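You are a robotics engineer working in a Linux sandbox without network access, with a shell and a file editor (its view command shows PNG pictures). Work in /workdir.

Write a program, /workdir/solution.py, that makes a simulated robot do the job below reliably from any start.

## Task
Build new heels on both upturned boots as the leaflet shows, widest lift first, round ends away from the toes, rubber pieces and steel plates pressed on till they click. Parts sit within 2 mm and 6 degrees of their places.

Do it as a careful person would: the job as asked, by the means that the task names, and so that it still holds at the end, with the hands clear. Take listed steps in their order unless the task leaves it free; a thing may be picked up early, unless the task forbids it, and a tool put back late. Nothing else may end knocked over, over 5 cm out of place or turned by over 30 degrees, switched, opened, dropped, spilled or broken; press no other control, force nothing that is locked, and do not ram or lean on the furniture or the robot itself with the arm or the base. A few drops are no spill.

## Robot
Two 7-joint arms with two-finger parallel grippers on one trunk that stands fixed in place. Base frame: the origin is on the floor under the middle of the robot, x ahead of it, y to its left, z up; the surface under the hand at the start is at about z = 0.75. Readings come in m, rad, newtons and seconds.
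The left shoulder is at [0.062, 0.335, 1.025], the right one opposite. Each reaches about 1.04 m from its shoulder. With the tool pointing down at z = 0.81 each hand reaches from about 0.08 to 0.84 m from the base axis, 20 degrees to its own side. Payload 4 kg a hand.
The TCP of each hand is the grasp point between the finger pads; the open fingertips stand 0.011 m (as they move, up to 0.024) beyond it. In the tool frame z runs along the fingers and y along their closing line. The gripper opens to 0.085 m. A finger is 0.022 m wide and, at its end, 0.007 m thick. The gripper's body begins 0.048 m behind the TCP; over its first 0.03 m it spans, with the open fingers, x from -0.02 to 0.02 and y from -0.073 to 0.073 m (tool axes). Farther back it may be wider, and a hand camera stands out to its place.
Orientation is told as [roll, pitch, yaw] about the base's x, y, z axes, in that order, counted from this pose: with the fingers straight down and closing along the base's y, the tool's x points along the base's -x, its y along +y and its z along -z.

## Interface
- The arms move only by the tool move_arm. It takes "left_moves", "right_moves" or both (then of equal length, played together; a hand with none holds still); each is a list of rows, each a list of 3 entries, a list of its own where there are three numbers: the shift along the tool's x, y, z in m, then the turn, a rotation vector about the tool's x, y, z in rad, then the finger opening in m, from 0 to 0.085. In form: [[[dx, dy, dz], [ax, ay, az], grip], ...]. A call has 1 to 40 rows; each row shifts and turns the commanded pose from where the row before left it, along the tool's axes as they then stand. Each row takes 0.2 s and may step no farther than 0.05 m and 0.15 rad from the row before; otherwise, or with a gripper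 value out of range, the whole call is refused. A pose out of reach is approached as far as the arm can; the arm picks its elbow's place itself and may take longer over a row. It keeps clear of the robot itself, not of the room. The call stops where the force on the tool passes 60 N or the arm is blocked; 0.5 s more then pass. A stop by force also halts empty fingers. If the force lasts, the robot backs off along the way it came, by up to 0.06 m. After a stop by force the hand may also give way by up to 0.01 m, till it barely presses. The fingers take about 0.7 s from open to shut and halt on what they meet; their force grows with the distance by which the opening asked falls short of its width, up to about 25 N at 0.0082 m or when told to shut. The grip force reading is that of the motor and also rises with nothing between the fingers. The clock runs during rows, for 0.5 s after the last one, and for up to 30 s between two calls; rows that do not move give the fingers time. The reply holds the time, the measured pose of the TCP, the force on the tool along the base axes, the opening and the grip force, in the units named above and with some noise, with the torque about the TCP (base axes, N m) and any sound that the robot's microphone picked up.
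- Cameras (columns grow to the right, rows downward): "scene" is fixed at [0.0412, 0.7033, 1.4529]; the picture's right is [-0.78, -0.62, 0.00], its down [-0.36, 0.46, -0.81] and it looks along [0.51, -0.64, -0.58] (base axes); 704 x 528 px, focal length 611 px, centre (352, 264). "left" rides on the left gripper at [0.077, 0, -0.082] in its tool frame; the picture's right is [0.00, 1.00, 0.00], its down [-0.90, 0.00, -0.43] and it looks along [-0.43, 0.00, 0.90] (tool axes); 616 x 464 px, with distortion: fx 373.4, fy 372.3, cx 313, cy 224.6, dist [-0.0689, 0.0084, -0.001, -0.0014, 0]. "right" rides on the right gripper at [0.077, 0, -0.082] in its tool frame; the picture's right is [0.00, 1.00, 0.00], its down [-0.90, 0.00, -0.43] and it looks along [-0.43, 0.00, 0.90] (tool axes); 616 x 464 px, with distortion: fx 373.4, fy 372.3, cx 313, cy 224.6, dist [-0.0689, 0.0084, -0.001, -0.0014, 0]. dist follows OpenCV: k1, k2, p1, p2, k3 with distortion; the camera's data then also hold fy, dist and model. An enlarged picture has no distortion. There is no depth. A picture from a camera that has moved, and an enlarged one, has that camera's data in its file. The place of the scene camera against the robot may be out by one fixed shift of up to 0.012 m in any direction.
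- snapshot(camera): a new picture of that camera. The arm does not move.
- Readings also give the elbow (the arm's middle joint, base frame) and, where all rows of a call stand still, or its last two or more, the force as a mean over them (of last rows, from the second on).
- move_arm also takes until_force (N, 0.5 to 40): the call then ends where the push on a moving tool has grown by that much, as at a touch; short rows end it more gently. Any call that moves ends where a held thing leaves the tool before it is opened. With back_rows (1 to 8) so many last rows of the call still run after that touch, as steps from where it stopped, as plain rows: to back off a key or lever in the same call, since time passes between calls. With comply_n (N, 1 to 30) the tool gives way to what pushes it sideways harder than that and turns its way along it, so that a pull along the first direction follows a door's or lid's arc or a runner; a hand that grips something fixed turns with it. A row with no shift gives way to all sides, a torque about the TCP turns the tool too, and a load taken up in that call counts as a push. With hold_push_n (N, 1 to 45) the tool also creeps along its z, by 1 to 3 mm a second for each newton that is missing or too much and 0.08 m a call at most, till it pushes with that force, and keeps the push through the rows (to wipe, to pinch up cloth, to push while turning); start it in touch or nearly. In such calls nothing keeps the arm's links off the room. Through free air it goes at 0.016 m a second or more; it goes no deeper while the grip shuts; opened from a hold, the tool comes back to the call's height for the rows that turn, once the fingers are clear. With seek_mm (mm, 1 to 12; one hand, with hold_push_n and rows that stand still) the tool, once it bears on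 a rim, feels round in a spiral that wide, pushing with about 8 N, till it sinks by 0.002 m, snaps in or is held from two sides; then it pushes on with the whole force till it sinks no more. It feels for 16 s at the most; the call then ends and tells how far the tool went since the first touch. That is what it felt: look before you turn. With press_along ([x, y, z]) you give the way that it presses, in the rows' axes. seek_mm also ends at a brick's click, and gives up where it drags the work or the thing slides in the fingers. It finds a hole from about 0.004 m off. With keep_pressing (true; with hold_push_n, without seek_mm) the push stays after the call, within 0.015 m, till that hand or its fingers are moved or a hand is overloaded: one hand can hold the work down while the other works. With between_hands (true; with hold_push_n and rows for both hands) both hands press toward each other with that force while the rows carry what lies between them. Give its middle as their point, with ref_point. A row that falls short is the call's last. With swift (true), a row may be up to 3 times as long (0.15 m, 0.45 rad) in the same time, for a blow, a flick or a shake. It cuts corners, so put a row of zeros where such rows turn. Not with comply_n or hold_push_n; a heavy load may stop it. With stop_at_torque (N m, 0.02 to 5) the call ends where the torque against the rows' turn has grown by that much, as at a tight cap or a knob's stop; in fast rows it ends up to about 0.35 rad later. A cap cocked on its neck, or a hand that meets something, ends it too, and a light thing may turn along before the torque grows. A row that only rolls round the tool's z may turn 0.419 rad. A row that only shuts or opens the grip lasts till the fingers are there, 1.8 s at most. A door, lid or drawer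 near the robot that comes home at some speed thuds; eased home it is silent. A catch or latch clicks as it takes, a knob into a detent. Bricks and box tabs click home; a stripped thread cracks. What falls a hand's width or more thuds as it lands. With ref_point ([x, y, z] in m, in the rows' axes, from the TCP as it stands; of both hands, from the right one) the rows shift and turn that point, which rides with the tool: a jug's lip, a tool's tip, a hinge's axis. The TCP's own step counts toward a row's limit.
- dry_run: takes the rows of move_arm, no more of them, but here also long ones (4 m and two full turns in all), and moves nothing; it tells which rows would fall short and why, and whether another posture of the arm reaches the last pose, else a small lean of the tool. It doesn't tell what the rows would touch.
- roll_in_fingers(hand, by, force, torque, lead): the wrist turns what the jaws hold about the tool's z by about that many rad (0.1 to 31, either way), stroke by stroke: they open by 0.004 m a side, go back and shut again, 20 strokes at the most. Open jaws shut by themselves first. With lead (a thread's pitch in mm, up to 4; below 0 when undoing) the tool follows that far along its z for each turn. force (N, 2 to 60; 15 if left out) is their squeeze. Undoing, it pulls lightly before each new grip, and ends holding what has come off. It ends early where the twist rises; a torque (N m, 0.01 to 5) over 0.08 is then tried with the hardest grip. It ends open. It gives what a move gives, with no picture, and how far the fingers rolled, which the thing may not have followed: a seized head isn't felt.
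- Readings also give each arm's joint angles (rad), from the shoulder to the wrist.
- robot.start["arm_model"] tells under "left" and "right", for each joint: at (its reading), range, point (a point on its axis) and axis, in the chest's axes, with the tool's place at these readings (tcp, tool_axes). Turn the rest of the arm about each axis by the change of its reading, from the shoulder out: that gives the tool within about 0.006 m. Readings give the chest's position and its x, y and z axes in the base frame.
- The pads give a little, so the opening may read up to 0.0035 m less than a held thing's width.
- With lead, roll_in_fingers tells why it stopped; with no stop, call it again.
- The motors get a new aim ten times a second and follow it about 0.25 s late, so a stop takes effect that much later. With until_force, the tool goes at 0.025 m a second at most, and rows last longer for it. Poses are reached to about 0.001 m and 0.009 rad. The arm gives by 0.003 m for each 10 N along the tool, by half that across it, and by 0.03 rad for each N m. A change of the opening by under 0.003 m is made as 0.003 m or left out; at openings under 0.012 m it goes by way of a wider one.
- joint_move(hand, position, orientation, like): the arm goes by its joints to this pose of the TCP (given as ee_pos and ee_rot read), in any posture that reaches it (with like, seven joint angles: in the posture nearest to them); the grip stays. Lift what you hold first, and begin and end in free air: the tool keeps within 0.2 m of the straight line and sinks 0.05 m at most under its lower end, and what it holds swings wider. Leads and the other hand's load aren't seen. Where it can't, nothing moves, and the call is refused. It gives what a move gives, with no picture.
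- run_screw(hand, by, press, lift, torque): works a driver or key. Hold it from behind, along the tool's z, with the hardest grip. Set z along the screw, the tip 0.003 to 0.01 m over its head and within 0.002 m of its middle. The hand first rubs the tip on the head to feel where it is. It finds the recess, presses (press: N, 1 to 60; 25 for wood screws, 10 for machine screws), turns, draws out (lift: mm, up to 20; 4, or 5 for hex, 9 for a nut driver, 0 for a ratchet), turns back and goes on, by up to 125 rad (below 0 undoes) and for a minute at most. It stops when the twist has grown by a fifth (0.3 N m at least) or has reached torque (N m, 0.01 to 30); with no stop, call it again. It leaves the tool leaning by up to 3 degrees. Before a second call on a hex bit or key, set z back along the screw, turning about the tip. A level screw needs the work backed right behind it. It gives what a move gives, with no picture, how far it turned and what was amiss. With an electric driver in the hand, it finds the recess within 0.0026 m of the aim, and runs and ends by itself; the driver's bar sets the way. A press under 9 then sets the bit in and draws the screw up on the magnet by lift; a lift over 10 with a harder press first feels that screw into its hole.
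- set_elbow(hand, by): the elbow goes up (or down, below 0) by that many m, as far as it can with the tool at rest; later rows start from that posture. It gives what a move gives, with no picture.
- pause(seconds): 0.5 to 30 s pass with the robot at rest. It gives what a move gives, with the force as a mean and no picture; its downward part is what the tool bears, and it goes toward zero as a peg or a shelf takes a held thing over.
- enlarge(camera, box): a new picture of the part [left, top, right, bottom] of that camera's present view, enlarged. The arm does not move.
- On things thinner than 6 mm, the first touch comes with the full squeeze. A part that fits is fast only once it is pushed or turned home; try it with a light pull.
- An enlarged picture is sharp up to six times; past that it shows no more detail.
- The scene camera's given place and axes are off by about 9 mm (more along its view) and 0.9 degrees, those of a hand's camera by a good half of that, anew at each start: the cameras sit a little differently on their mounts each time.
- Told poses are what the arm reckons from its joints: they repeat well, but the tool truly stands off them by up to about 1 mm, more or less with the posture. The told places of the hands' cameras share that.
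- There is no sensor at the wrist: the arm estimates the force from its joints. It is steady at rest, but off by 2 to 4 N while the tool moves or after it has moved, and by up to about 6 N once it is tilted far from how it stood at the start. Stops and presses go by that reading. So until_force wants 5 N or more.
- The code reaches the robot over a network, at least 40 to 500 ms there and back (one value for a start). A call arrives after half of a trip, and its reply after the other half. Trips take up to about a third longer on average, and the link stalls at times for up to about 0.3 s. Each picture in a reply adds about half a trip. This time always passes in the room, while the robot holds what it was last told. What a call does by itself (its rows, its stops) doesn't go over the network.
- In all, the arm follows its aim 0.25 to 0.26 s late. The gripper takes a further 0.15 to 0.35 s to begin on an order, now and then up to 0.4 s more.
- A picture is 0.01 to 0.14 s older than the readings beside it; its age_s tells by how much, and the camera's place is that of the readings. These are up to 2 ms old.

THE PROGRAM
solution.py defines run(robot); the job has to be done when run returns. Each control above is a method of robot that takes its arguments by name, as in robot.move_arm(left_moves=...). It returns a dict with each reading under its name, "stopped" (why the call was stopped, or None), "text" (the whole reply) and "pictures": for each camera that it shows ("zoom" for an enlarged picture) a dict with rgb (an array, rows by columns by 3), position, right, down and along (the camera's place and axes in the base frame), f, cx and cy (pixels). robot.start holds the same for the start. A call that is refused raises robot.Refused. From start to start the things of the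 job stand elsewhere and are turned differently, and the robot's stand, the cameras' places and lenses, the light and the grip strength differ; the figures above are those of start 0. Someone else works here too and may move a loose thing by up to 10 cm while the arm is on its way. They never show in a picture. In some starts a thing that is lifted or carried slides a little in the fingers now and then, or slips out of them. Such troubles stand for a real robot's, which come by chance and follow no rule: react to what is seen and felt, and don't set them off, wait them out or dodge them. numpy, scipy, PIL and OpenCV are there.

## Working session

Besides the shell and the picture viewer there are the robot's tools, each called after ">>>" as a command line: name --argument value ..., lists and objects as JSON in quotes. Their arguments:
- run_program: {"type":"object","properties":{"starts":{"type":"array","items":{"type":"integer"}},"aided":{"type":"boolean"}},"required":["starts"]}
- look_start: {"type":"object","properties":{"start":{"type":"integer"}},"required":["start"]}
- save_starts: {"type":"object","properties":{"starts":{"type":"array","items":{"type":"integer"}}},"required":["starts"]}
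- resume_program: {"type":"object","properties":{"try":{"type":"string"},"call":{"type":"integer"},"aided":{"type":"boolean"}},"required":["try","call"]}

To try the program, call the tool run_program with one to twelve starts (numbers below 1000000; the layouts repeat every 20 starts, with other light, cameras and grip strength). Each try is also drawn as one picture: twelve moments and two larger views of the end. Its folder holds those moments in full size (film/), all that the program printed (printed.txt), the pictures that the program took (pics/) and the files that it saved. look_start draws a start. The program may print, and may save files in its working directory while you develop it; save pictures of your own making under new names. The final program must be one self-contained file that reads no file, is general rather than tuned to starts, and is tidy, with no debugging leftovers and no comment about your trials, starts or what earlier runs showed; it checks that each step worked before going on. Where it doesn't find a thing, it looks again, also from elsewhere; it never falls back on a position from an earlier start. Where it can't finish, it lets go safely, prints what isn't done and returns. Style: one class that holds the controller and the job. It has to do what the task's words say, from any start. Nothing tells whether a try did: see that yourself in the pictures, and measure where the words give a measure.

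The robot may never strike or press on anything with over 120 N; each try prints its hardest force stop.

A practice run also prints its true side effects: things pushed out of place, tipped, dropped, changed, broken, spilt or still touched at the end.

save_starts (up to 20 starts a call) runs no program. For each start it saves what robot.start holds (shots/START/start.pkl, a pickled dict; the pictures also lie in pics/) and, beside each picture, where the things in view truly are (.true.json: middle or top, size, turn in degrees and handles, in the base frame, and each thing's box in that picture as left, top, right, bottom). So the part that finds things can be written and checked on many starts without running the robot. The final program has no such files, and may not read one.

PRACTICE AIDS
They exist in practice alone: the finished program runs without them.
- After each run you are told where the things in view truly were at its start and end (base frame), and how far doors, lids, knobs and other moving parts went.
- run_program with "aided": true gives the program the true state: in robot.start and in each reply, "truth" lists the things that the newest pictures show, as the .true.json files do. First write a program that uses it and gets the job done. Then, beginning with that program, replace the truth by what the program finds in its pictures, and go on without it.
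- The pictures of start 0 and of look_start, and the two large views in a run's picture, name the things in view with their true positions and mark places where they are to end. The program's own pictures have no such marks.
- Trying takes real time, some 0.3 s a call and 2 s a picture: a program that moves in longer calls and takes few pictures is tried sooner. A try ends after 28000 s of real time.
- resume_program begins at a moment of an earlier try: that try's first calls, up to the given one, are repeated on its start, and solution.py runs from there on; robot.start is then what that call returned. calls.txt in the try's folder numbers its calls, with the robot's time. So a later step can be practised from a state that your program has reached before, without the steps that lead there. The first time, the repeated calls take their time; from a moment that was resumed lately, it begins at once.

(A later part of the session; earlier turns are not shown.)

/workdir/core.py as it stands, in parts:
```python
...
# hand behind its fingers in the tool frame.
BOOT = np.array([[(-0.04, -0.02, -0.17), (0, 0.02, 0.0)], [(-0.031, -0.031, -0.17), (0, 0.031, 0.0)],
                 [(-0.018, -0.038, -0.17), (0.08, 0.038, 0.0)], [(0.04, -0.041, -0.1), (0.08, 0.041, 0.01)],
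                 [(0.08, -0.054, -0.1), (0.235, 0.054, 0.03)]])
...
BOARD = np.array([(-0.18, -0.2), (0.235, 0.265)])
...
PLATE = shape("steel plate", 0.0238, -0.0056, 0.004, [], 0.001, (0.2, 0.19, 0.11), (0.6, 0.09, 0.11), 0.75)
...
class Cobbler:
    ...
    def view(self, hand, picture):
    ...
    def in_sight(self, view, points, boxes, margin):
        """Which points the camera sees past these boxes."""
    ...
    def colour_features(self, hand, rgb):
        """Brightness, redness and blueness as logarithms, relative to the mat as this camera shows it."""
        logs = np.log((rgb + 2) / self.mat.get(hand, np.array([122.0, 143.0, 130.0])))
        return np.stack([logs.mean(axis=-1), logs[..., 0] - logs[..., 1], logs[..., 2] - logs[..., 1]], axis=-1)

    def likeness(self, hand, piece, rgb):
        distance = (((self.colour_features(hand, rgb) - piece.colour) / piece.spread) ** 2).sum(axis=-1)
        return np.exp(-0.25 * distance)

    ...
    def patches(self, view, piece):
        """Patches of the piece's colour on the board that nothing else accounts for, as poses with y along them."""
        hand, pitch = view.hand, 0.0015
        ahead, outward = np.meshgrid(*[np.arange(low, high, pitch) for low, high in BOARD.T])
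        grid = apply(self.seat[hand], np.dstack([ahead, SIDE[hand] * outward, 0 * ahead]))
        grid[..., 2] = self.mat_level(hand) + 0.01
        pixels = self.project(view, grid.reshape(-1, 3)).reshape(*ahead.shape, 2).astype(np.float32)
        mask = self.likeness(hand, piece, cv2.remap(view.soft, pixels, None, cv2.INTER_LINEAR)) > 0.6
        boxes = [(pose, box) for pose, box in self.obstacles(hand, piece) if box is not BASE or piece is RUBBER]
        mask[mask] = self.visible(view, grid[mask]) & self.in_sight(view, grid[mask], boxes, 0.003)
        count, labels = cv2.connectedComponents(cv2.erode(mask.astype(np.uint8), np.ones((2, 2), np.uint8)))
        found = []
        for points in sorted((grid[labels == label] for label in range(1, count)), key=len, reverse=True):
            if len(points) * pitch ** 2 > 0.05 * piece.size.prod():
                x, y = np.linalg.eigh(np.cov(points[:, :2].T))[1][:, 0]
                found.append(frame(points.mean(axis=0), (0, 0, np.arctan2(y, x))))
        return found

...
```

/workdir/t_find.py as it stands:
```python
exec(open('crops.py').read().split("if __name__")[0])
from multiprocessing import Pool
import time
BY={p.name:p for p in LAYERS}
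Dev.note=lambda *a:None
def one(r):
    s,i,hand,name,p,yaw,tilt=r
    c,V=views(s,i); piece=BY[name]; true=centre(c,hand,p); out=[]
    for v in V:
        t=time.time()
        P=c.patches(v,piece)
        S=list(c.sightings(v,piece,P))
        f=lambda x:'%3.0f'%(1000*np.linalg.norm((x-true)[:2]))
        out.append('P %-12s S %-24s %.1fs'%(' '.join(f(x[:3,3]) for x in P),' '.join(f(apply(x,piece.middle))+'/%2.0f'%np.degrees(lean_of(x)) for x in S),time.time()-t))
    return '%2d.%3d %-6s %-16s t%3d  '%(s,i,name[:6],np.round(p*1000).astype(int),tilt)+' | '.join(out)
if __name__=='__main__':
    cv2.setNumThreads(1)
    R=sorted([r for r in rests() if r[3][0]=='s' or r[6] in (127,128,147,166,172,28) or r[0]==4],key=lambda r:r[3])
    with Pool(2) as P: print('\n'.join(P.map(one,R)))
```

View /workdir/v/a.jpg

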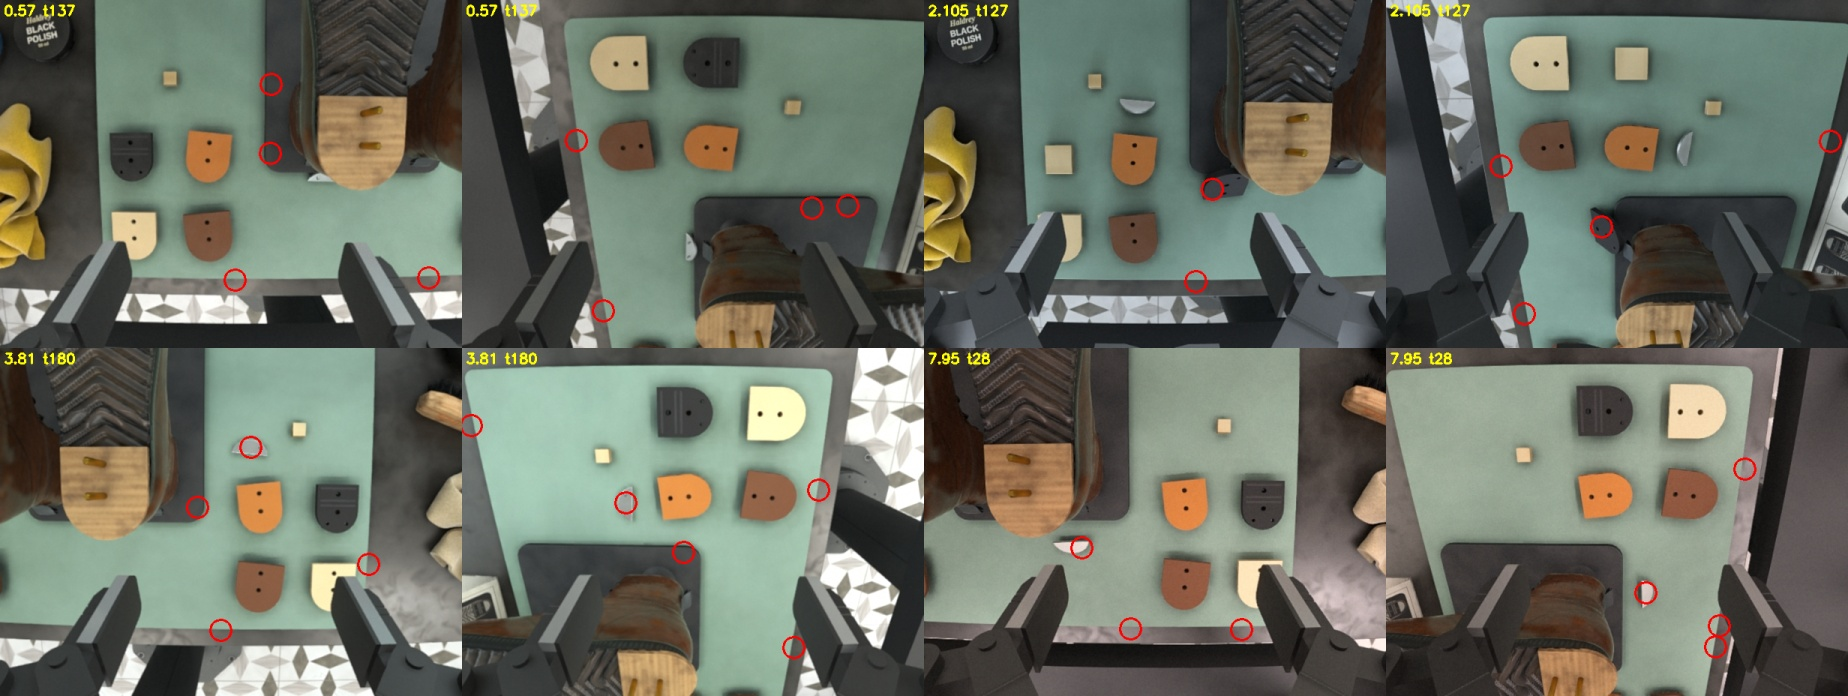

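```bash
cd /workdir && python3 - <<'EOF'
s=open('core.py').read()
def rep(a,b):
    global s
    assert s.count(a)==1,(s.count(a),a)
    s=s.replace(a,b)
rep("[[(-0.04, -0.02, -0.17), (0, 0.02, 0.0)], [(-0.031, -0.031, -0.17), (0, 0.031, 0.0)],","[[(-0.036, -0.018, -0.17), (0, 0.018, 0.0)], [(-0.029, -0.029, -0.17), (0, 0.029, 0.0)],")
rep("[(-0.018, -0.038, -0.17), (0.08, 0.038, 0.0)]","[(-0.016, -0.038, -0.17), (0.08, 0.038, 0.0)]")
rep("np.arange(low, high, pitch) for low, high in BOARD.T","np.arange(low + 0.012, high - 0.012, pitch) for low, high in BOARD.T")
rep("""        mask = self.likeness(hand, piece, cv2.remap(view.soft, pixels, None, cv2.INTER_LINEAR)) > 0.6
""","""        flat = cv2.remap(view.soft, pixels, None, cv2.INTER_LINEAR)
        bright = self.colour_features(hand, flat)[..., 0] > piece.colour[0] - piece.spread[0]
        mask = (bright | (piece is not PLATE)) & (self.likeness(hand, piece, flat) > 0.6)
""")
rep("self.in_sight(view, grid[mask], boxes, 0.003)","self.in_sight(view, grid[mask], boxes, 0.0015)")
open('core.py','w').write(s)
EOF
sed -i "s/ or r\[6\] in (127,128,147,166,172,28) or r\[0\]==4/ or r[6] in (127,128)/" t_find.py; time OMP_NUM_THREADS=1 OPENBLAS_NUM_THREADS=1 python3 t_find.py
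```

```text
 0.159 narrow [-43  16  26]    t128  P   9          S                          3.6s | P   7          S                          3.5s
 2.105 rubber [-45  11  26]    t127  P  98  11      S 108/ 2                   6.4s | P 155   8      S                          6.3s
 0. 57 steel  [-40 -26  10]    t137  P              S                          0.9s | P   6          S   2/29                   1.8s
 0. 77 steel  [ 49 126   4]    t 32  P   4          S   2/26                   1.1s | P   3 236      S 237/39   2/28            3.0s
 1. 56 steel  [-56 109  15]    t153  P   2          S   1/21                   1.8s | P   1          S   1/24                   1.8s
 1. 76 steel  [-51 -17   4]    t 32  P              S                          1.0s | P   4          S   2/18                   1.4s
 2. 65 steel  [ 48 119   4]    t 32  P   3          S   2/35                   2.1s | P   2          S   2/18                   1.0s
 2. 85 steel  [ 50 131   4]    t 32  P   3          S   2/26                   1.4s | P   4          S   3/29                   2.9s
 3. 58 steel  [ 68 166   6]    t 41  P   2          S   2/ 9                   1.0s | P   2          S   2/31                   1.6s
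 3. 81 steel  [ 61 109   4]    t180  P   2          S   1/ 3                   1.0s | P   4          S   3/ 2                   1.0s
 4. 65 steel  [-68 -23   4]    t 28  P   7          S   2/26                   1.0s | P   3          S   2/24                   1.6s
 4. 85 steel  [19 68  4]       t 32  P   5 202 190  S   3/36 190/26            2.8s | P   6 190      S 194/25   5/ 6            1.1s
 7. 74 steel  [123 159   4]    t180  P   4          S   3/ 1 315/ 5            1.1s | P   2          S   2/ 4                   1.0s
 7. 95 steel  [-67 -21   4]    t 28  P   6          S   2/25 130/ 7            1.0s | P   1          S   2/26                   1.7s
 9. 62 steel  [-64 -32   4]    t 32  P  12          S   2/41                   2.5s | P   4          S   1/31                   2.9s
 9. 84 steel  [56 96  4]       t180  P   2          S   1/ 4                   1.0s | P   5 218      S   4/ 2 222/19            1.4s
12. 61 steel  [ 52 125   4]    t 32  P   3          S   1/34                   1.8s | P   3          S   2/29                   2.8s
12. 81 steel  [-65 -31   4]    t 32  P              S                          0.9s | P   5          S   3/ 4                   2.8s
real	0m40.015s
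user	1m11.734s
sys	0m0.773s
```

```bash
cd /workdir && ls && wc -l core.py final_v1.py && cat mk.sh final.py devtail.py x_drop.py
```

```text
__pycache__
base.py
c0.npy
cmp.py
core.py
core_v1.py
core_v2.py
core_v3.py
core_v4.py
crops.py
devtail.py
final.py
final_v1.py
ld.py
lg.py
m0.py
m1.py
m2.py
m3.py
mk.sh
mont.py
pics
pm.py
replay.py
rp.py
runs
sh.py
shots
solution.py
st.py
start0
t.py
t_face.py
t_find.py
t_patch.py
t_scan.py
t_survey.py
tr.py
v
x.py
x_drop.py
  1194 core.py
  1001 final_v1.py
  2195 total
#!/bin/bash
cd /workdir; cat core.py devtail.py $1 > solution.py; python3 -m py_compile solution.py
import re
s=open('/workdir/core.py').read()
s=s.replace('''    def note(self, *things):
        pass

''','')
s=''.join(l for l in s.splitlines(True) if not l.strip().startswith('self.note('))
assert 'note' not in s
open('/workdir/solution.py','w').write(s)
compile(s,'solution.py','exec')
for i,l in enumerate(s.splitlines(),1):
    if len(l)>120: print(i,len(l),l.strip()[:60])
print(len(s.splitlines()),'lines')


import pickle as _pk
def _fmt(t):
    if isinstance(t, SimpleNamespace) and hasattr(t, 'quality'):
        return '%s q%.2f s%.2f c%.2f %s' % (t.piece.name, t.quality, t.seen, t.likeness, _fmt(t.pose))
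    if isinstance(t, np.ndarray) and t.shape == (4, 4):
        return '<%.1f %.1f %.1f | %.1f %.1f %.1f>' % (*(t[:3, 3] * 1000), *np.degrees(Rotation.from_matrix(t[:3, :3]).as_euler('xyz')))
    if isinstance(t, (np.ndarray, list)) and len(t) and not isinstance(t[0], str):
        return '[' + ' '.join('%.2f' % x for x in np.ravel(t)) + ']'
    if isinstance(t, float): return '%.4f' % t
    return str(t)[:300]
class _Log:
    def __init__(s, robot):
        s._r = robot; s.start = robot.start; s.Refused = robot.Refused; s.n = 0
        s.f = open('log.pkl', 'wb'); _pk.dump(('start', {}, dict(robot.start)), s.f)
    def __getattr__(s, k):
        def call(**a):
            r = getattr(s._r, k)(**a); s.n += 1
            _pk.dump((k, a, dict(r)), s.f); s.f.flush()
            return r
        return call
class Dev(Cobbler):
    def note(self, *things):
        print('#%d' % self.robot.n, *[_fmt(t) for t in things], file=_out, flush=True)
    def locate(self, hand, piece, *a, **k):
        self.checkpoint()
        return super().locate(hand, piece, *a, **k)
    def checkpoint(self):
        _pk.dump({k: v for k, v in vars(self).items() if k not in ('robot', 'state')}, open('ck%d.pkl' % self.robot.n, 'wb'))
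        self.note('checkpoint')
RESUME = None
def run(robot):
    global _out
    _out = open('notes.txt', 'w')
    if RESUME:
        import glob
        folder = '/workdir/runs/' + RESUME[0]
        start = _pk.load(open(folder + '/log.pkl', 'rb'))[2]
        now = robot.start
        robot.start = start
        log = _Log(robot); log.n = RESUME[1]
        c = Dev(log)
        vars(c).update(_pk.load(open(folder + '/ck%d.pkl' % RESUME[1], 'rb')))
        c.state = log.pause(seconds=0.5)
        return c.build()
    Dev(_Log(robot)).run()
import os
START = int(os.getcwd().split('start')[-1])
rng = np.random.default_rng(START)
TRUE = {'wide lift': 'wide heel', 'medium lift': 'medium heel', 'narrow lift': 'narrow heel', 'rubber piece': 'rubber top', 'steel plate': 'steel heel'}
class Drop(Dev):
    share = None
    def send(self, hand, steps, **options):
        if self.share is None or len(steps) < 6:
            return super().send(hand, steps, **options)
        k = int(self.share * (len(steps) - 1)); self.share = None
        rows = [[step[:3, 3].tolist(), turn_of(step).tolist(), float(self.grip[hand]) if i < k else min(self.width(hand) + 0.012, OPEN)] for i, step in enumerate(steps + [np.eye(4)] * 4)]
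        self.call("move_arm", **{hand + "_moves": rows})
        self.grip[hand] = rows[-1][2]
        self.note('dropped at row', k, len(steps))
    def build(self):
        for piece in [PLATE, RUBBER, NARROW, WIDE]:
            for hand in SIDE:
                try:
                    self.misses = 0
                    self.locate(hand, piece); self.pick(hand, piece)
                    behind = (-0.035, -0.015 * SIDE[hand], 0) if piece is PLATE else (-0.05, 0, 0)
                    self.share = rng.uniform(0.3, 0.95)
                    self.travel(hand, self.carrying(hand, raised(self.seat[hand], 0.026) @ frame(behind), 0.035))
                    self.held.pop(hand); self.set_grip(hand, OPEN)
                    at = apply(self.seat[hand], (-0.03, SIDE[hand] * 0.09, 0)); at[2] = MAT_LEVEL
                    seen = {}
                    for yaw, tilt, d in [(np.pi, 0.35, 0.36), (np.pi + SIDE[hand] * np.pi / 2, 0.1, 0.36)]:
                        self.travel(hand, self.viewpoint(hand, at, d, yaw, tilt))
                        self.call("pause", seconds=0.5)
                        for t in self.call("snapshot", camera=hand)['truth']:
                            if t['name'].startswith(TRUE[piece.name]) and (t['centre'][1] - (self.seat['left'][1, 3] + self.seat['right'][1, 3]) / 2) * SIDE[hand] > -0.03:
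                                seen = t
                    if seen: self.note('REST', hand, piece.name, np.round(1000 * (np.array(seen['centre']) - np.r_[self.seat[hand][:2, 3], MAT_LEVEL]) * (1, SIDE[hand], 1)), 'yaw', seen['yaw'], 'tilt', seen['tilt'], seen['foot_top_z'])
                    else: self.note('REST', hand, piece.name, 'unseen')
                except (Trouble, self.robot.Refused) as trouble:
                    self.note('TROUBLE', trouble); self.share = None; self.free_hand(hand)
                self.park(hand)
def run(robot):
    global _out
    _out = open('notes.txt', 'w')
    Drop(_Log(robot)).run()
```

```bash
cd /workdir && sed -n 1,420p core.py
```

```text
"""Builds new heels on two upturned boots: three lifts, a rubber piece and a steel plate on each.

Poses are 4 x 4 matrices in the base frame. Every layer of a heel has its origin on its top face, on the axis of
the rear peg, with x toward the toes and z up, so a layer's place is the seat's pose raised by the stack's height.
"""
from contextlib import suppress
from itertools import chain, product
from types import SimpleNamespace

import cv2
import numpy as np
from scipy.ndimage import map_coordinates
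from scipy.optimize import least_squares
from scipy.spatial.transform import Rotation

SIDE = {"left": 1, "right": -1}
TOOL_DOWN = np.diag([-1.0, 1.0, -1.0, 1.0])
OPEN = 0.085
PEG_HEIGHT = 0.024
PIN_LENGTH = 0.005
BENCH = 0.75
MAT_LEVEL = BENCH + 0.009
BLOCK_HEIGHT = 0.01
SEAT_LEVEL = BENCH + 0.173

# Boxes as pairs of opposite corners: a boot in its seat's frame, the stand's base in that of the left seat, and a
# hand behind its fingers in the tool frame.
BOOT = np.array([[(-0.036, -0.018, -0.17), (0, 0.018, 0.0)], [(-0.029, -0.029, -0.17), (0, 0.029, 0.0)],
                 [(-0.016, -0.038, -0.17), (0.08, 0.038, 0.0)], [(0.04, -0.041, -0.1), (0.08, 0.041, 0.01)],
                 [(0.08, -0.054, -0.1), (0.235, 0.054, 0.03)]])
BASE = np.array([(-0.036, -0.179, -0.17), (0.21, 0.055, -0.156)])
HAND = np.array([[(-0.02, -0.073, -0.1), (0.02, 0.073, -0.048)], [(-0.04, -0.04, -0.3), (0.04, 0.04, -0.078)],
                 [(0.04, -0.025, -0.125), (0.105, 0.025, -0.07)]])
# The board, and a free spot on it behind a boot, as distances ahead of the seat and outward from it.
BOARD = np.array([(-0.18, -0.2), (0.235, 0.265)])
FREE_SPOT = (-0.105, 0.0)
LEANS = [np.zeros(3)] + [size * np.array([np.cos(angle), np.sin(angle), 0])
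                         for size, angle in product((0.25, 0.55), np.arange(8) * np.pi / 4)]


def frame(shift=(0, 0, 0), turn=(0, 0, 0)):
    """The pose with this position and this rotation vector."""
    pose = np.eye(4)
    pose[:3, :3] = Rotation.from_rotvec(turn).as_matrix()
    pose[:3, 3] = shift
    return pose


def apply(pose, points):
    return np.asarray(points) @ pose[:3, :3].T + pose[:3, 3]


def between(first, second):
    """The second pose in the frame of the first."""
    return np.linalg.inv(first) @ second


def turn_of(pose):
    return Rotation.from_matrix(pose[:3, :3]).as_rotvec()


def yaw_of(pose):
    return np.arctan2(pose[1, 0], pose[0, 0])


def level(pose):
    return frame(pose[:3, 3], (0, 0, yaw_of(pose)))


def lean_of(pose):
    return np.arccos(np.clip(pose[2, 2], -1, 1))


def raised(pose, height):
    return frame((0, 0, height)) @ pose


def turned(pose, point, turn):
    """The pose turned about one of its own points."""
    return pose @ frame(point, turn) @ frame(-np.asarray(point))


def wrap(angle):
    return (angle + np.pi) % (2 * np.pi) - np.pi


def shape(name, radius, front, thick, holes, overhang, colour, spread, least=0.6):
    """A flat piece with a round rear and a straight front.

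    The fingertips that take it reach overhang beyond its underside; colour is told as in colour_features; least is
    the share of its edges that a picture has to show.
    """
    centre = -0.00045
    half, sides = (np.pi / 2, 14) if front > 0 else (np.arccos((centre - front) / radius), 10)
    angles = np.linspace(-half, half, sides + 1)
    outline = np.c_[centre - radius * np.cos(angles), -radius * np.sin(angles)]
    if front > 0:
        outline = np.r_[outline, [[front, -radius], [front, radius]]]
    points, normals = [], []
    for a, b in zip(outline, np.roll(outline, -1, axis=0)):
        length = np.linalg.norm(b - a)
        count = int(round(length / 0.002))
        for share in (np.arange(count) + 0.5) / count:
            points.append(a + share * (b - a))
            normals.append(np.array([b[1] - a[1], a[0] - b[0]]) / length)
    rim = len(points)
    for x, y, r in holes:
        for angle in np.arange(12) * np.pi / 6:
            out = np.array([np.cos(angle), np.sin(angle)])
            points.append((x, y) + r * out)
            normals.append(-out)
    flat = np.zeros(len(points))
    low, high = outline.min(axis=0), outline.max(axis=0)
    return SimpleNamespace(name=name, outline=outline, thick=thick, size=high - low,
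                           middle=np.r_[(low + high) / 2, 0], points=np.c_[points, flat], normals=np.c_[normals, flat],
                           box=np.array([[*low, -thick], [*high, 0]]),
                           is_rim=np.arange(len(points)) < rim, overhang=overhang, least=least,
                           colour=np.array(colour), spread=np.array(spread))


PEG_HOLES = [(0, 0, 0.003), (0.022, 0, 0.003)]
PIN_HOLES = [(-0.0145, 0.012, 0.002), (-0.0145, -0.012, 0.002)]
SEAT = shape("heel seat", 0.031, 0.034, 0.002, [], 0, (-0.05, 0.41, -0.25), (0.3, 0.09, 0.11))
WIDE = shape("wide lift", 0.0295, 0.034, 0.006, PEG_HOLES, 0.004, (-0.5, 0.58, -0.2), (0.35, 0.11, 0.11))
MEDIUM = shape("medium lift", 0.028, 0.034, 0.006, PEG_HOLES, 0.004, (0.37, 0.26, -0.1), (0.3, 0.11, 0.16))
NARROW = shape("narrow lift", 0.0265, 0.034, 0.006, PEG_HOLES, 0.004, (-0.19, 0.65, -0.56), (0.35, 0.16, 0.14))
RUBBER = shape("rubber piece", 0.026, 0.034, 0.008, PEG_HOLES + PIN_HOLES, 0.0005,
               (-1.05, 0.19, 0.1), (0.45, 0.12, 0.12))
PLATE = shape("steel plate", 0.0238, -0.0056, 0.004, [], 0.001, (0.2, 0.19, 0.11), (0.6, 0.09, 0.11), 0.75)
LAYERS = [WIDE, MEDIUM, NARROW, RUBBER, PLATE]
SNAP_FITS = (RUBBER.name, PLATE.name)


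def as_held(piece, width):
    """The piece as it looks in fingers with this opening: rubber is squeezed, and the plate mirrors the pads."""
    changes = {}
    if piece is RUBBER:
        scale = np.array([1, np.clip(width / piece.size[1], 0.8, 1), 1])
        changes = {"points": piece.points * scale, "outline": piece.outline * scale[:2]}
    if piece is PLATE:
        free = abs(piece.points[:, 1]) > 0.012
        changes = {name: getattr(piece, name)[free] for name in ("points", "normals", "is_rim")}
    return SimpleNamespace(**{**vars(piece), **changes})


class Trouble(Exception):
    """A step did not work."""


class Cobbler:
    def __init__(self, robot):
        self.robot = robot
        self.state = robot.start
        self.grip = {hand: OPEN for hand in SIDE}
        self.mount = {hand: between(self.tool(hand), self.camera_pose(robot.start["pictures"][hand])) for hand in SIDE}
        self.calibrated = set()
        self.mat = {}                               # the mat's colour in each camera
        self.home = {}                              # where each part lay on its block
        self.place = {}                             # where each loose part was last seen
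        self.held = {}                              # the piece in each hand and its pose in the tool frame
        self.lost = set()                           # the hands that have dropped their piece
        self.seat = {}
        self.extra = {hand: 0.0 for hand in SIDE}   # how much farther the fingertips reach than the camera reckons
        self.done = {hand: 0 for hand in SIDE}
        self.misses = 0                             # failed grasps in a row
        self.clicked = False

    # Moving

    def call(self, control, **arguments):
        """Uses a control of the robot, keeps its readings and listens for a click."""
        reply = getattr(self.robot, control)(**arguments)
        self.clicked |= any(sound in str(reply.get("heard")) for sound in ("snap", "click"))
        if "left_ee_pos" in reply:
            self.state = reply
        return reply

    def tool(self, hand):
        pose = frame(self.state[hand + "_ee_pos"])
        pose[:3, :3] = Rotation.from_euler("xyz", self.state[hand + "_ee_rot"]).as_matrix()
        return pose @ TOOL_DOWN

    def width(self, hand):
        return self.state[hand + "_width"]

    @staticmethod
    def tip(width):
        """How far the fingertips stand beyond the TCP at this opening: they swing on a link."""
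        return 0.011 - 0.044 + np.sqrt(0.0575 ** 2 - (0.037 - (OPEN - width) / 2) ** 2)

    def send(self, hand, steps, **options):
        """Runs rows, each given as a pose in the frame of the row before."""
        rows = [[step[:3, 3].tolist(), turn_of(step).tolist(), float(self.grip[hand])] for step in steps]
        for first in range(0, len(rows), 40):
            if self.call("move_arm", **{hand + "_moves": rows[first:first + 40]}, **options)["stopped"]:
                break
        return self.state["stopped"]

    def move(self, hand, *targets, step=0.04, rest=1, **options):
        """Goes through the poses on straight lines and tells why it was stopped, if it was."""
        pose, steps = self.tool(hand), []
        for target in targets:
            start = pose
            shift = target[:3, 3] - start[:3, 3]
            turn = turn_of(between(start, target))
            count = int(np.ceil(max(np.linalg.norm(shift) / step, np.linalg.norm(turn) / 0.14, 1e-3)))
            for share in np.arange(1, count + 1) / count:
                following = frame(shift * share) @ start @ frame(turn=turn * share)
                steps.append(between(pose, following))
                pose = following
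        return self.send(hand, steps + [np.eye(4)] * rest, **options)

    def go(self, hand, *targets, **options):
        """A move through free air that has to arrive."""
        stopped = self.move(hand, *targets, **options)
        if stopped:
            raise Trouble(f"the {hand} hand was stopped on its way: {stopped}")
        error = between(targets[-1], self.tool(hand))
        if np.linalg.norm(error[:3, 3]) > 0.02 or np.linalg.norm(turn_of(error)) > 0.08:
            raise Trouble(f"the {hand} hand did not reach its aim")

    def settle(self, hand, target, points, within, tries=6):
        """Corrects the pose until these points (tool frame) lie this near to where the target puts them."""
        for _ in range(tries):
            pose = self.tool(hand)
            error = apply(pose, points) - apply(target, points)
            if np.linalg.norm(error[:, :2], axis=1).max() < within and abs(error[:, 2].mean()) < 0.0006:
                return
            step = between(pose, target)
            self.send(hand, [frame(0.7 * step[:3, 3], 0.5 * turn_of(step)), np.eye(4)])

    def rise(self, hand, by):
        return self.move(hand, raised(self.tool(hand), by), step=0.025)

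    def set_grip(self, hand, width):
        self.grip[hand] = float(np.clip(width, 0, OPEN))
        self.send(hand, [np.eye(4)])

    def wrist_after(self, hand, pose):
        """The last joint's angle once the tool has swung about the vertical to this pose, and that swing."""
        model = self.robot.start["arm_model"][hand]
        sense = -np.sign(np.dot(model["axis"][-1], model["tool_axes"][2]))
        swing = wrap(yaw_of(pose) - yaw_of(self.tool(hand)))
        angle = self.state[hand + "_joint angles"][-1]
        if abs(angle + sense * swing) > np.pi:
            swing -= np.sign(swing) * 2 * np.pi
        return angle + sense * swing, swing

    def unwind(self, hand):
        """Brings an arm whose shoulder has twisted toward its limits back to the posture with the elbow on top."""
        if abs(self.state[hand + "_joint angles"][2]) < 0.9:
            return
        self.rise(hand, max(BENCH + 0.32 - self.tool(hand)[2, 3], 0))
        pose = self.tool(hand) @ TOOL_DOWN
        x, y, _ = pose[:3, 3] - self.robot.start["arm_model"][hand]["point"][1]
        inward = np.arctan2(-SIDE[hand] * y, x)
        like = [inward, 0.3, 0, 1.6, 0, 1.2, wrap(2.3 + inward - SIDE[hand] * yaw_of(pose))]
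        self.note("unwinding", hand, self.state[hand + "_joint angles"], like)
        with suppress(self.robot.Refused):
            self.call("joint_move", hand=hand, position=self.state[hand + "_ee_pos"],
                      orientation=self.state[hand + "_ee_rot"], like=[float(angle) for angle in like])
        self.note("unwound", hand, self.state[hand + "_joint angles"], self.state["text"][-300:])

    def travel(self, hand, target):
        """Goes to a pose: up to a safe height, across while turning the way that the wrist allows, then down."""
        self.unwind(hand)
        start = self.tool(hand)
        height = max(start[2, 3], target[2, 3], self.safe_height(start, target))
        up, above = (raised(pose, height - pose[2, 3]) for pose in (start, target))
        swing = self.wrist_after(hand, target)[1]
        way = [up]
        if abs(swing) > 2:
            for share in (1 / 3, 2 / 3):
                position = up[:3, 3] + share * (above[:3, 3] - up[:3, 3])
                way.append(frame(position, (0, 0, yaw_of(up @ TOOL_DOWN) + share * swing)) @ TOOL_DOWN)
        self.go(hand, *way, above, target)

    def safe_height(self, start, target):
        """The height of the TCP at which a hand passes from one pose to the other."""
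        way = np.linspace(start[:3, 3], target[:3, 3], 12)
        for seat in self.seat.values():
            local = apply(np.linalg.inv(seat), way)
            if np.any((abs(local[:, 1]) < 0.16) & (local[:, 0] > -0.15)):
                return seat[2, 3] + 0.075
        return BENCH + (0.11 if self.seat else 0.26)

    def beside(self, hand, ahead, outward, height):
        """The point this far ahead of a seat and outward from it, at this height over the floor."""
        return np.r_[apply(self.seat[hand], (ahead, SIDE[hand] * outward, 0))[:2], height]

    def is_on_board(self, hand, point, margin=0.0):
        local = apply(np.linalg.inv(self.seat[hand]), point)[:2] * (1, SIDE[hand])
        return np.all((local > BOARD[0] + margin) & (local < BOARD[1] - margin))

    def obstacles(self, hand, piece):
        """The boxes, each with its pose, of all that stands on the board but this piece."""
        boxes = [(self.seat["left"], BASE), *product(self.seat.values(), BOOT)]
        for side, part in product(SIDE, LAYERS):
            half = 0.0075 if part is PLATE else 0.017
            block = part.middle + [(-half, -half, -part.thick - BLOCK_HEIGHT), (half, half, -part.thick)]
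            boxes.append((self.home[side, part.name], block))
            if side != hand or part is not piece:
                boxes.append((self.place[side, part.name], part.box))
        return boxes

    def gap(self, hand, piece, points):
        """How far these points stay from the obstacles."""
        gaps = []
        for place, (low, high) in self.obstacles(hand, piece):
            local = apply(np.linalg.inv(place), points)
            gaps.append(np.maximum(low - local, local - high).max(axis=-1).min())
        return min(gaps)

    def clearance(self, hand, piece, pose, width):
        """How far a hand in this pose, with this opening, stays from all but the piece; 2 mm is as good as more."""
        finger = np.array([(-0.011, width / 2, -0.048), (0.011, width / 2 + 0.008, self.tip(width) + self.extra[hand])])
        shares = np.array(list(product(np.linspace(0, 1, 5), repeat=3)))
        boxes = [*HAND, finger, finger * (1, -1, 1)]
        points = apply(pose, np.concatenate([low + shares * (high - low) for low, high in boxes]))
        return min(self.gap(hand, piece, points), points[:, 2].min() - self.mat_level(hand) + 0.003, 0.002)

    def park(self, hand):
        """Takes the hand up over its own parts, out of the other's way."""
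        if not self.home:
            return
        x, y, _ = np.mean([self.home[hand, piece.name][:3, 3] for piece in LAYERS], axis=0)
        yaw = yaw_of(self.tool(hand) @ TOOL_DOWN)
        self.travel(hand, frame((x - 0.03, y + SIDE[hand] * 0.07, BENCH + 0.29), (0, 0, yaw)) @ TOOL_DOWN)

    # Seeing

    @staticmethod
    def camera_pose(picture):
        pose = frame(picture["position"])
        pose[:3, :3] = Rotation.from_matrix(np.array([picture[k] for k in ("right", "down", "along")]).T).as_matrix()
        return pose

    def view(self, hand, picture):
        rgb = np.asarray(picture["rgb"], np.float32)
        view = SimpleNamespace(hand=hand, rgb=rgb, soft=cv2.GaussianBlur(rgb, (0, 0), 0.7), tool=self.tool(hand),
                               focal=np.array([picture["f"], picture.get("fy", picture["f"])]),
                               centre=np.array([picture["cx"], picture["cy"]]), dist=picture.get("dist", [0] * 5),
                               width=self.width(hand), held=self.held.get(hand))
        if hand not in self.mat:
            pixels = rgb[::4, ::4].reshape(-1, 3)
            red, green, blue = pixels.T
            mat = pixels[(green > 1.08 * red) & (green < 1.45 * red) & (green > 0.97 * blue) & (green > 60)]
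            if len(mat) > 0.05 * len(pixels):
                self.mat[hand] = np.median(mat, axis=0)
        return view

    def look(self, hand):
        self.call("pause", seconds=0.5)
        return self.view(hand, self.call("snapshot", camera=hand)["pictures"][hand])

    def viewpoint(self, hand, point, distance, yaw, tilt=0.0):
        """The tool pose whose camera looks at the point from this distance."""
        pose = frame(turn=(0, 0, yaw)) @ frame(turn=(0, tilt, 0)) @ TOOL_DOWN
        return frame(point - apply(pose @ self.mount[hand], (0, 0, distance))) @ pose

    def project(self, view, points, mount=None):
        camera = view.tool @ (self.mount[view.hand] if mount is None else mount)
        local = (points - camera[:3, 3]) @ camera[:3, :3]
        x, y = np.clip(local[:, :2] / np.maximum(local[:, 2:], 1e-3), -1.5, 1.5).T
        k1, k2, p1, p2, k3 = view.dist
        r2 = x * x + y * y
        gain = 1 + r2 * (k1 + r2 * (k2 + r2 * k3))
        return view.centre + view.focal * np.c_[x * gain + 2 * p1 * x * y + p2 * (r2 + 2 * x * x),
                                                y * gain + 2 * p2 * x * y + p1 * (r2 + 2 * y * y)]

    def visible(self, view, points, in_hand=False):
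        """Which points lie in the picture and are not behind the fingers or what these hold."""
        pixels = self.project(view, points)
        seen = np.all((pixels > 4) & (pixels < np.array(view.rgb.shape[1::-1]) - 5), axis=1)
        if in_hand:
            return seen
        half, tip = view.width / 2, self.tip(view.width)
        margin = 0.001 if view.hand in self.calibrated else 0.006
        finger = [((-0.011, half, tip - 0.04), (0.011, half + 0.008, tip)),
                  ((-0.008, half, tip - 0.04), (0.008, half + 0.015, tip - 0.005)),
                  ((-0.02, half, tip - 0.08), (0.02, half + 0.04, tip - 0.036))]
        boxes = [(view.tool, np.array(box) * (1, side, 1)) for box in finger for side in (1, -1)]
        if view.held:
            piece, pose = view.held
            boxes.append((view.tool @ pose, piece.box))
        return seen & self.in_sight(view, points, boxes, margin)

    def in_sight(self, view, points, boxes, margin):
        """Which points the camera sees past these boxes."""
        eye = (view.tool @ self.mount[view.hand])[:3, 3]
        seen = np.ones(len(points), bool)
        for pose, box in boxes:
            inverse = np.linalg.inv(pose)
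            origin = apply(inverse, eye)
            rays = apply(inverse, points) - origin + 1e-9
            near, far = (box.min(axis=0) - margin - origin) / rays, (box.max(axis=0) + margin - origin) / rays
            seen &= np.minimum(near, far).max(axis=1) > np.minimum(np.maximum(near, far).min(axis=1), 1)
        return seen

    def colour_features(self, hand, rgb):
        """Brightness, redness and blueness as logarithms, relative to the mat as this camera shows it."""
        logs = np.log((rgb + 2) / self.mat.get(hand, np.array([122.0, 143.0, 130.0])))
        return np.stack([logs.mean(axis=-1), logs[..., 0] - logs[..., 1], logs[..., 2] - logs[..., 1]], axis=-1)

    def likeness(self, hand, piece, rgb):
        distance = (((self.colour_features(hand, rgb) - piece.colour) / piece.spread) ** 2).sum(axis=-1)
        return np.exp(-0.25 * distance)

    def candidates(self, view, piece, around, reach, swing, count, in_hand=False):
        """Slides the piece's outline over the picture, flattened onto the plane of a pose; gives the best poses."""
        pitch = 0.0007 if reach < 0.02 else 0.001 if reach < 0.05 else 0.002
        border = int(np.linalg.norm(piece.size) / 2 / pitch) + 4
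        half = int(reach / pitch) + border
        plane = around @ frame(piece.middle)
        ticks = np.arange(-half, half + 1) * pitch
        grid = apply(plane, np.stack([*np.meshgrid(ticks, ticks), np.zeros((len(ticks),) * 2)], axis=-1).reshape(-1, 3))
        pixels = self.project(view, grid).reshape(len(ticks), -1, 2).astype(np.float32)
        flat = cv2.remap(view.soft, pixels, None, cv2.INTER_LINEAR, borderMode=cv2.BORDER_REPLICATE)
        coarse = grid.reshape(len(ticks), -1, 3)[::3, ::3]
        seen = self.visible(view, coarse.reshape(-1, 3), in_hand).reshape(coarse.shape[:2])
```

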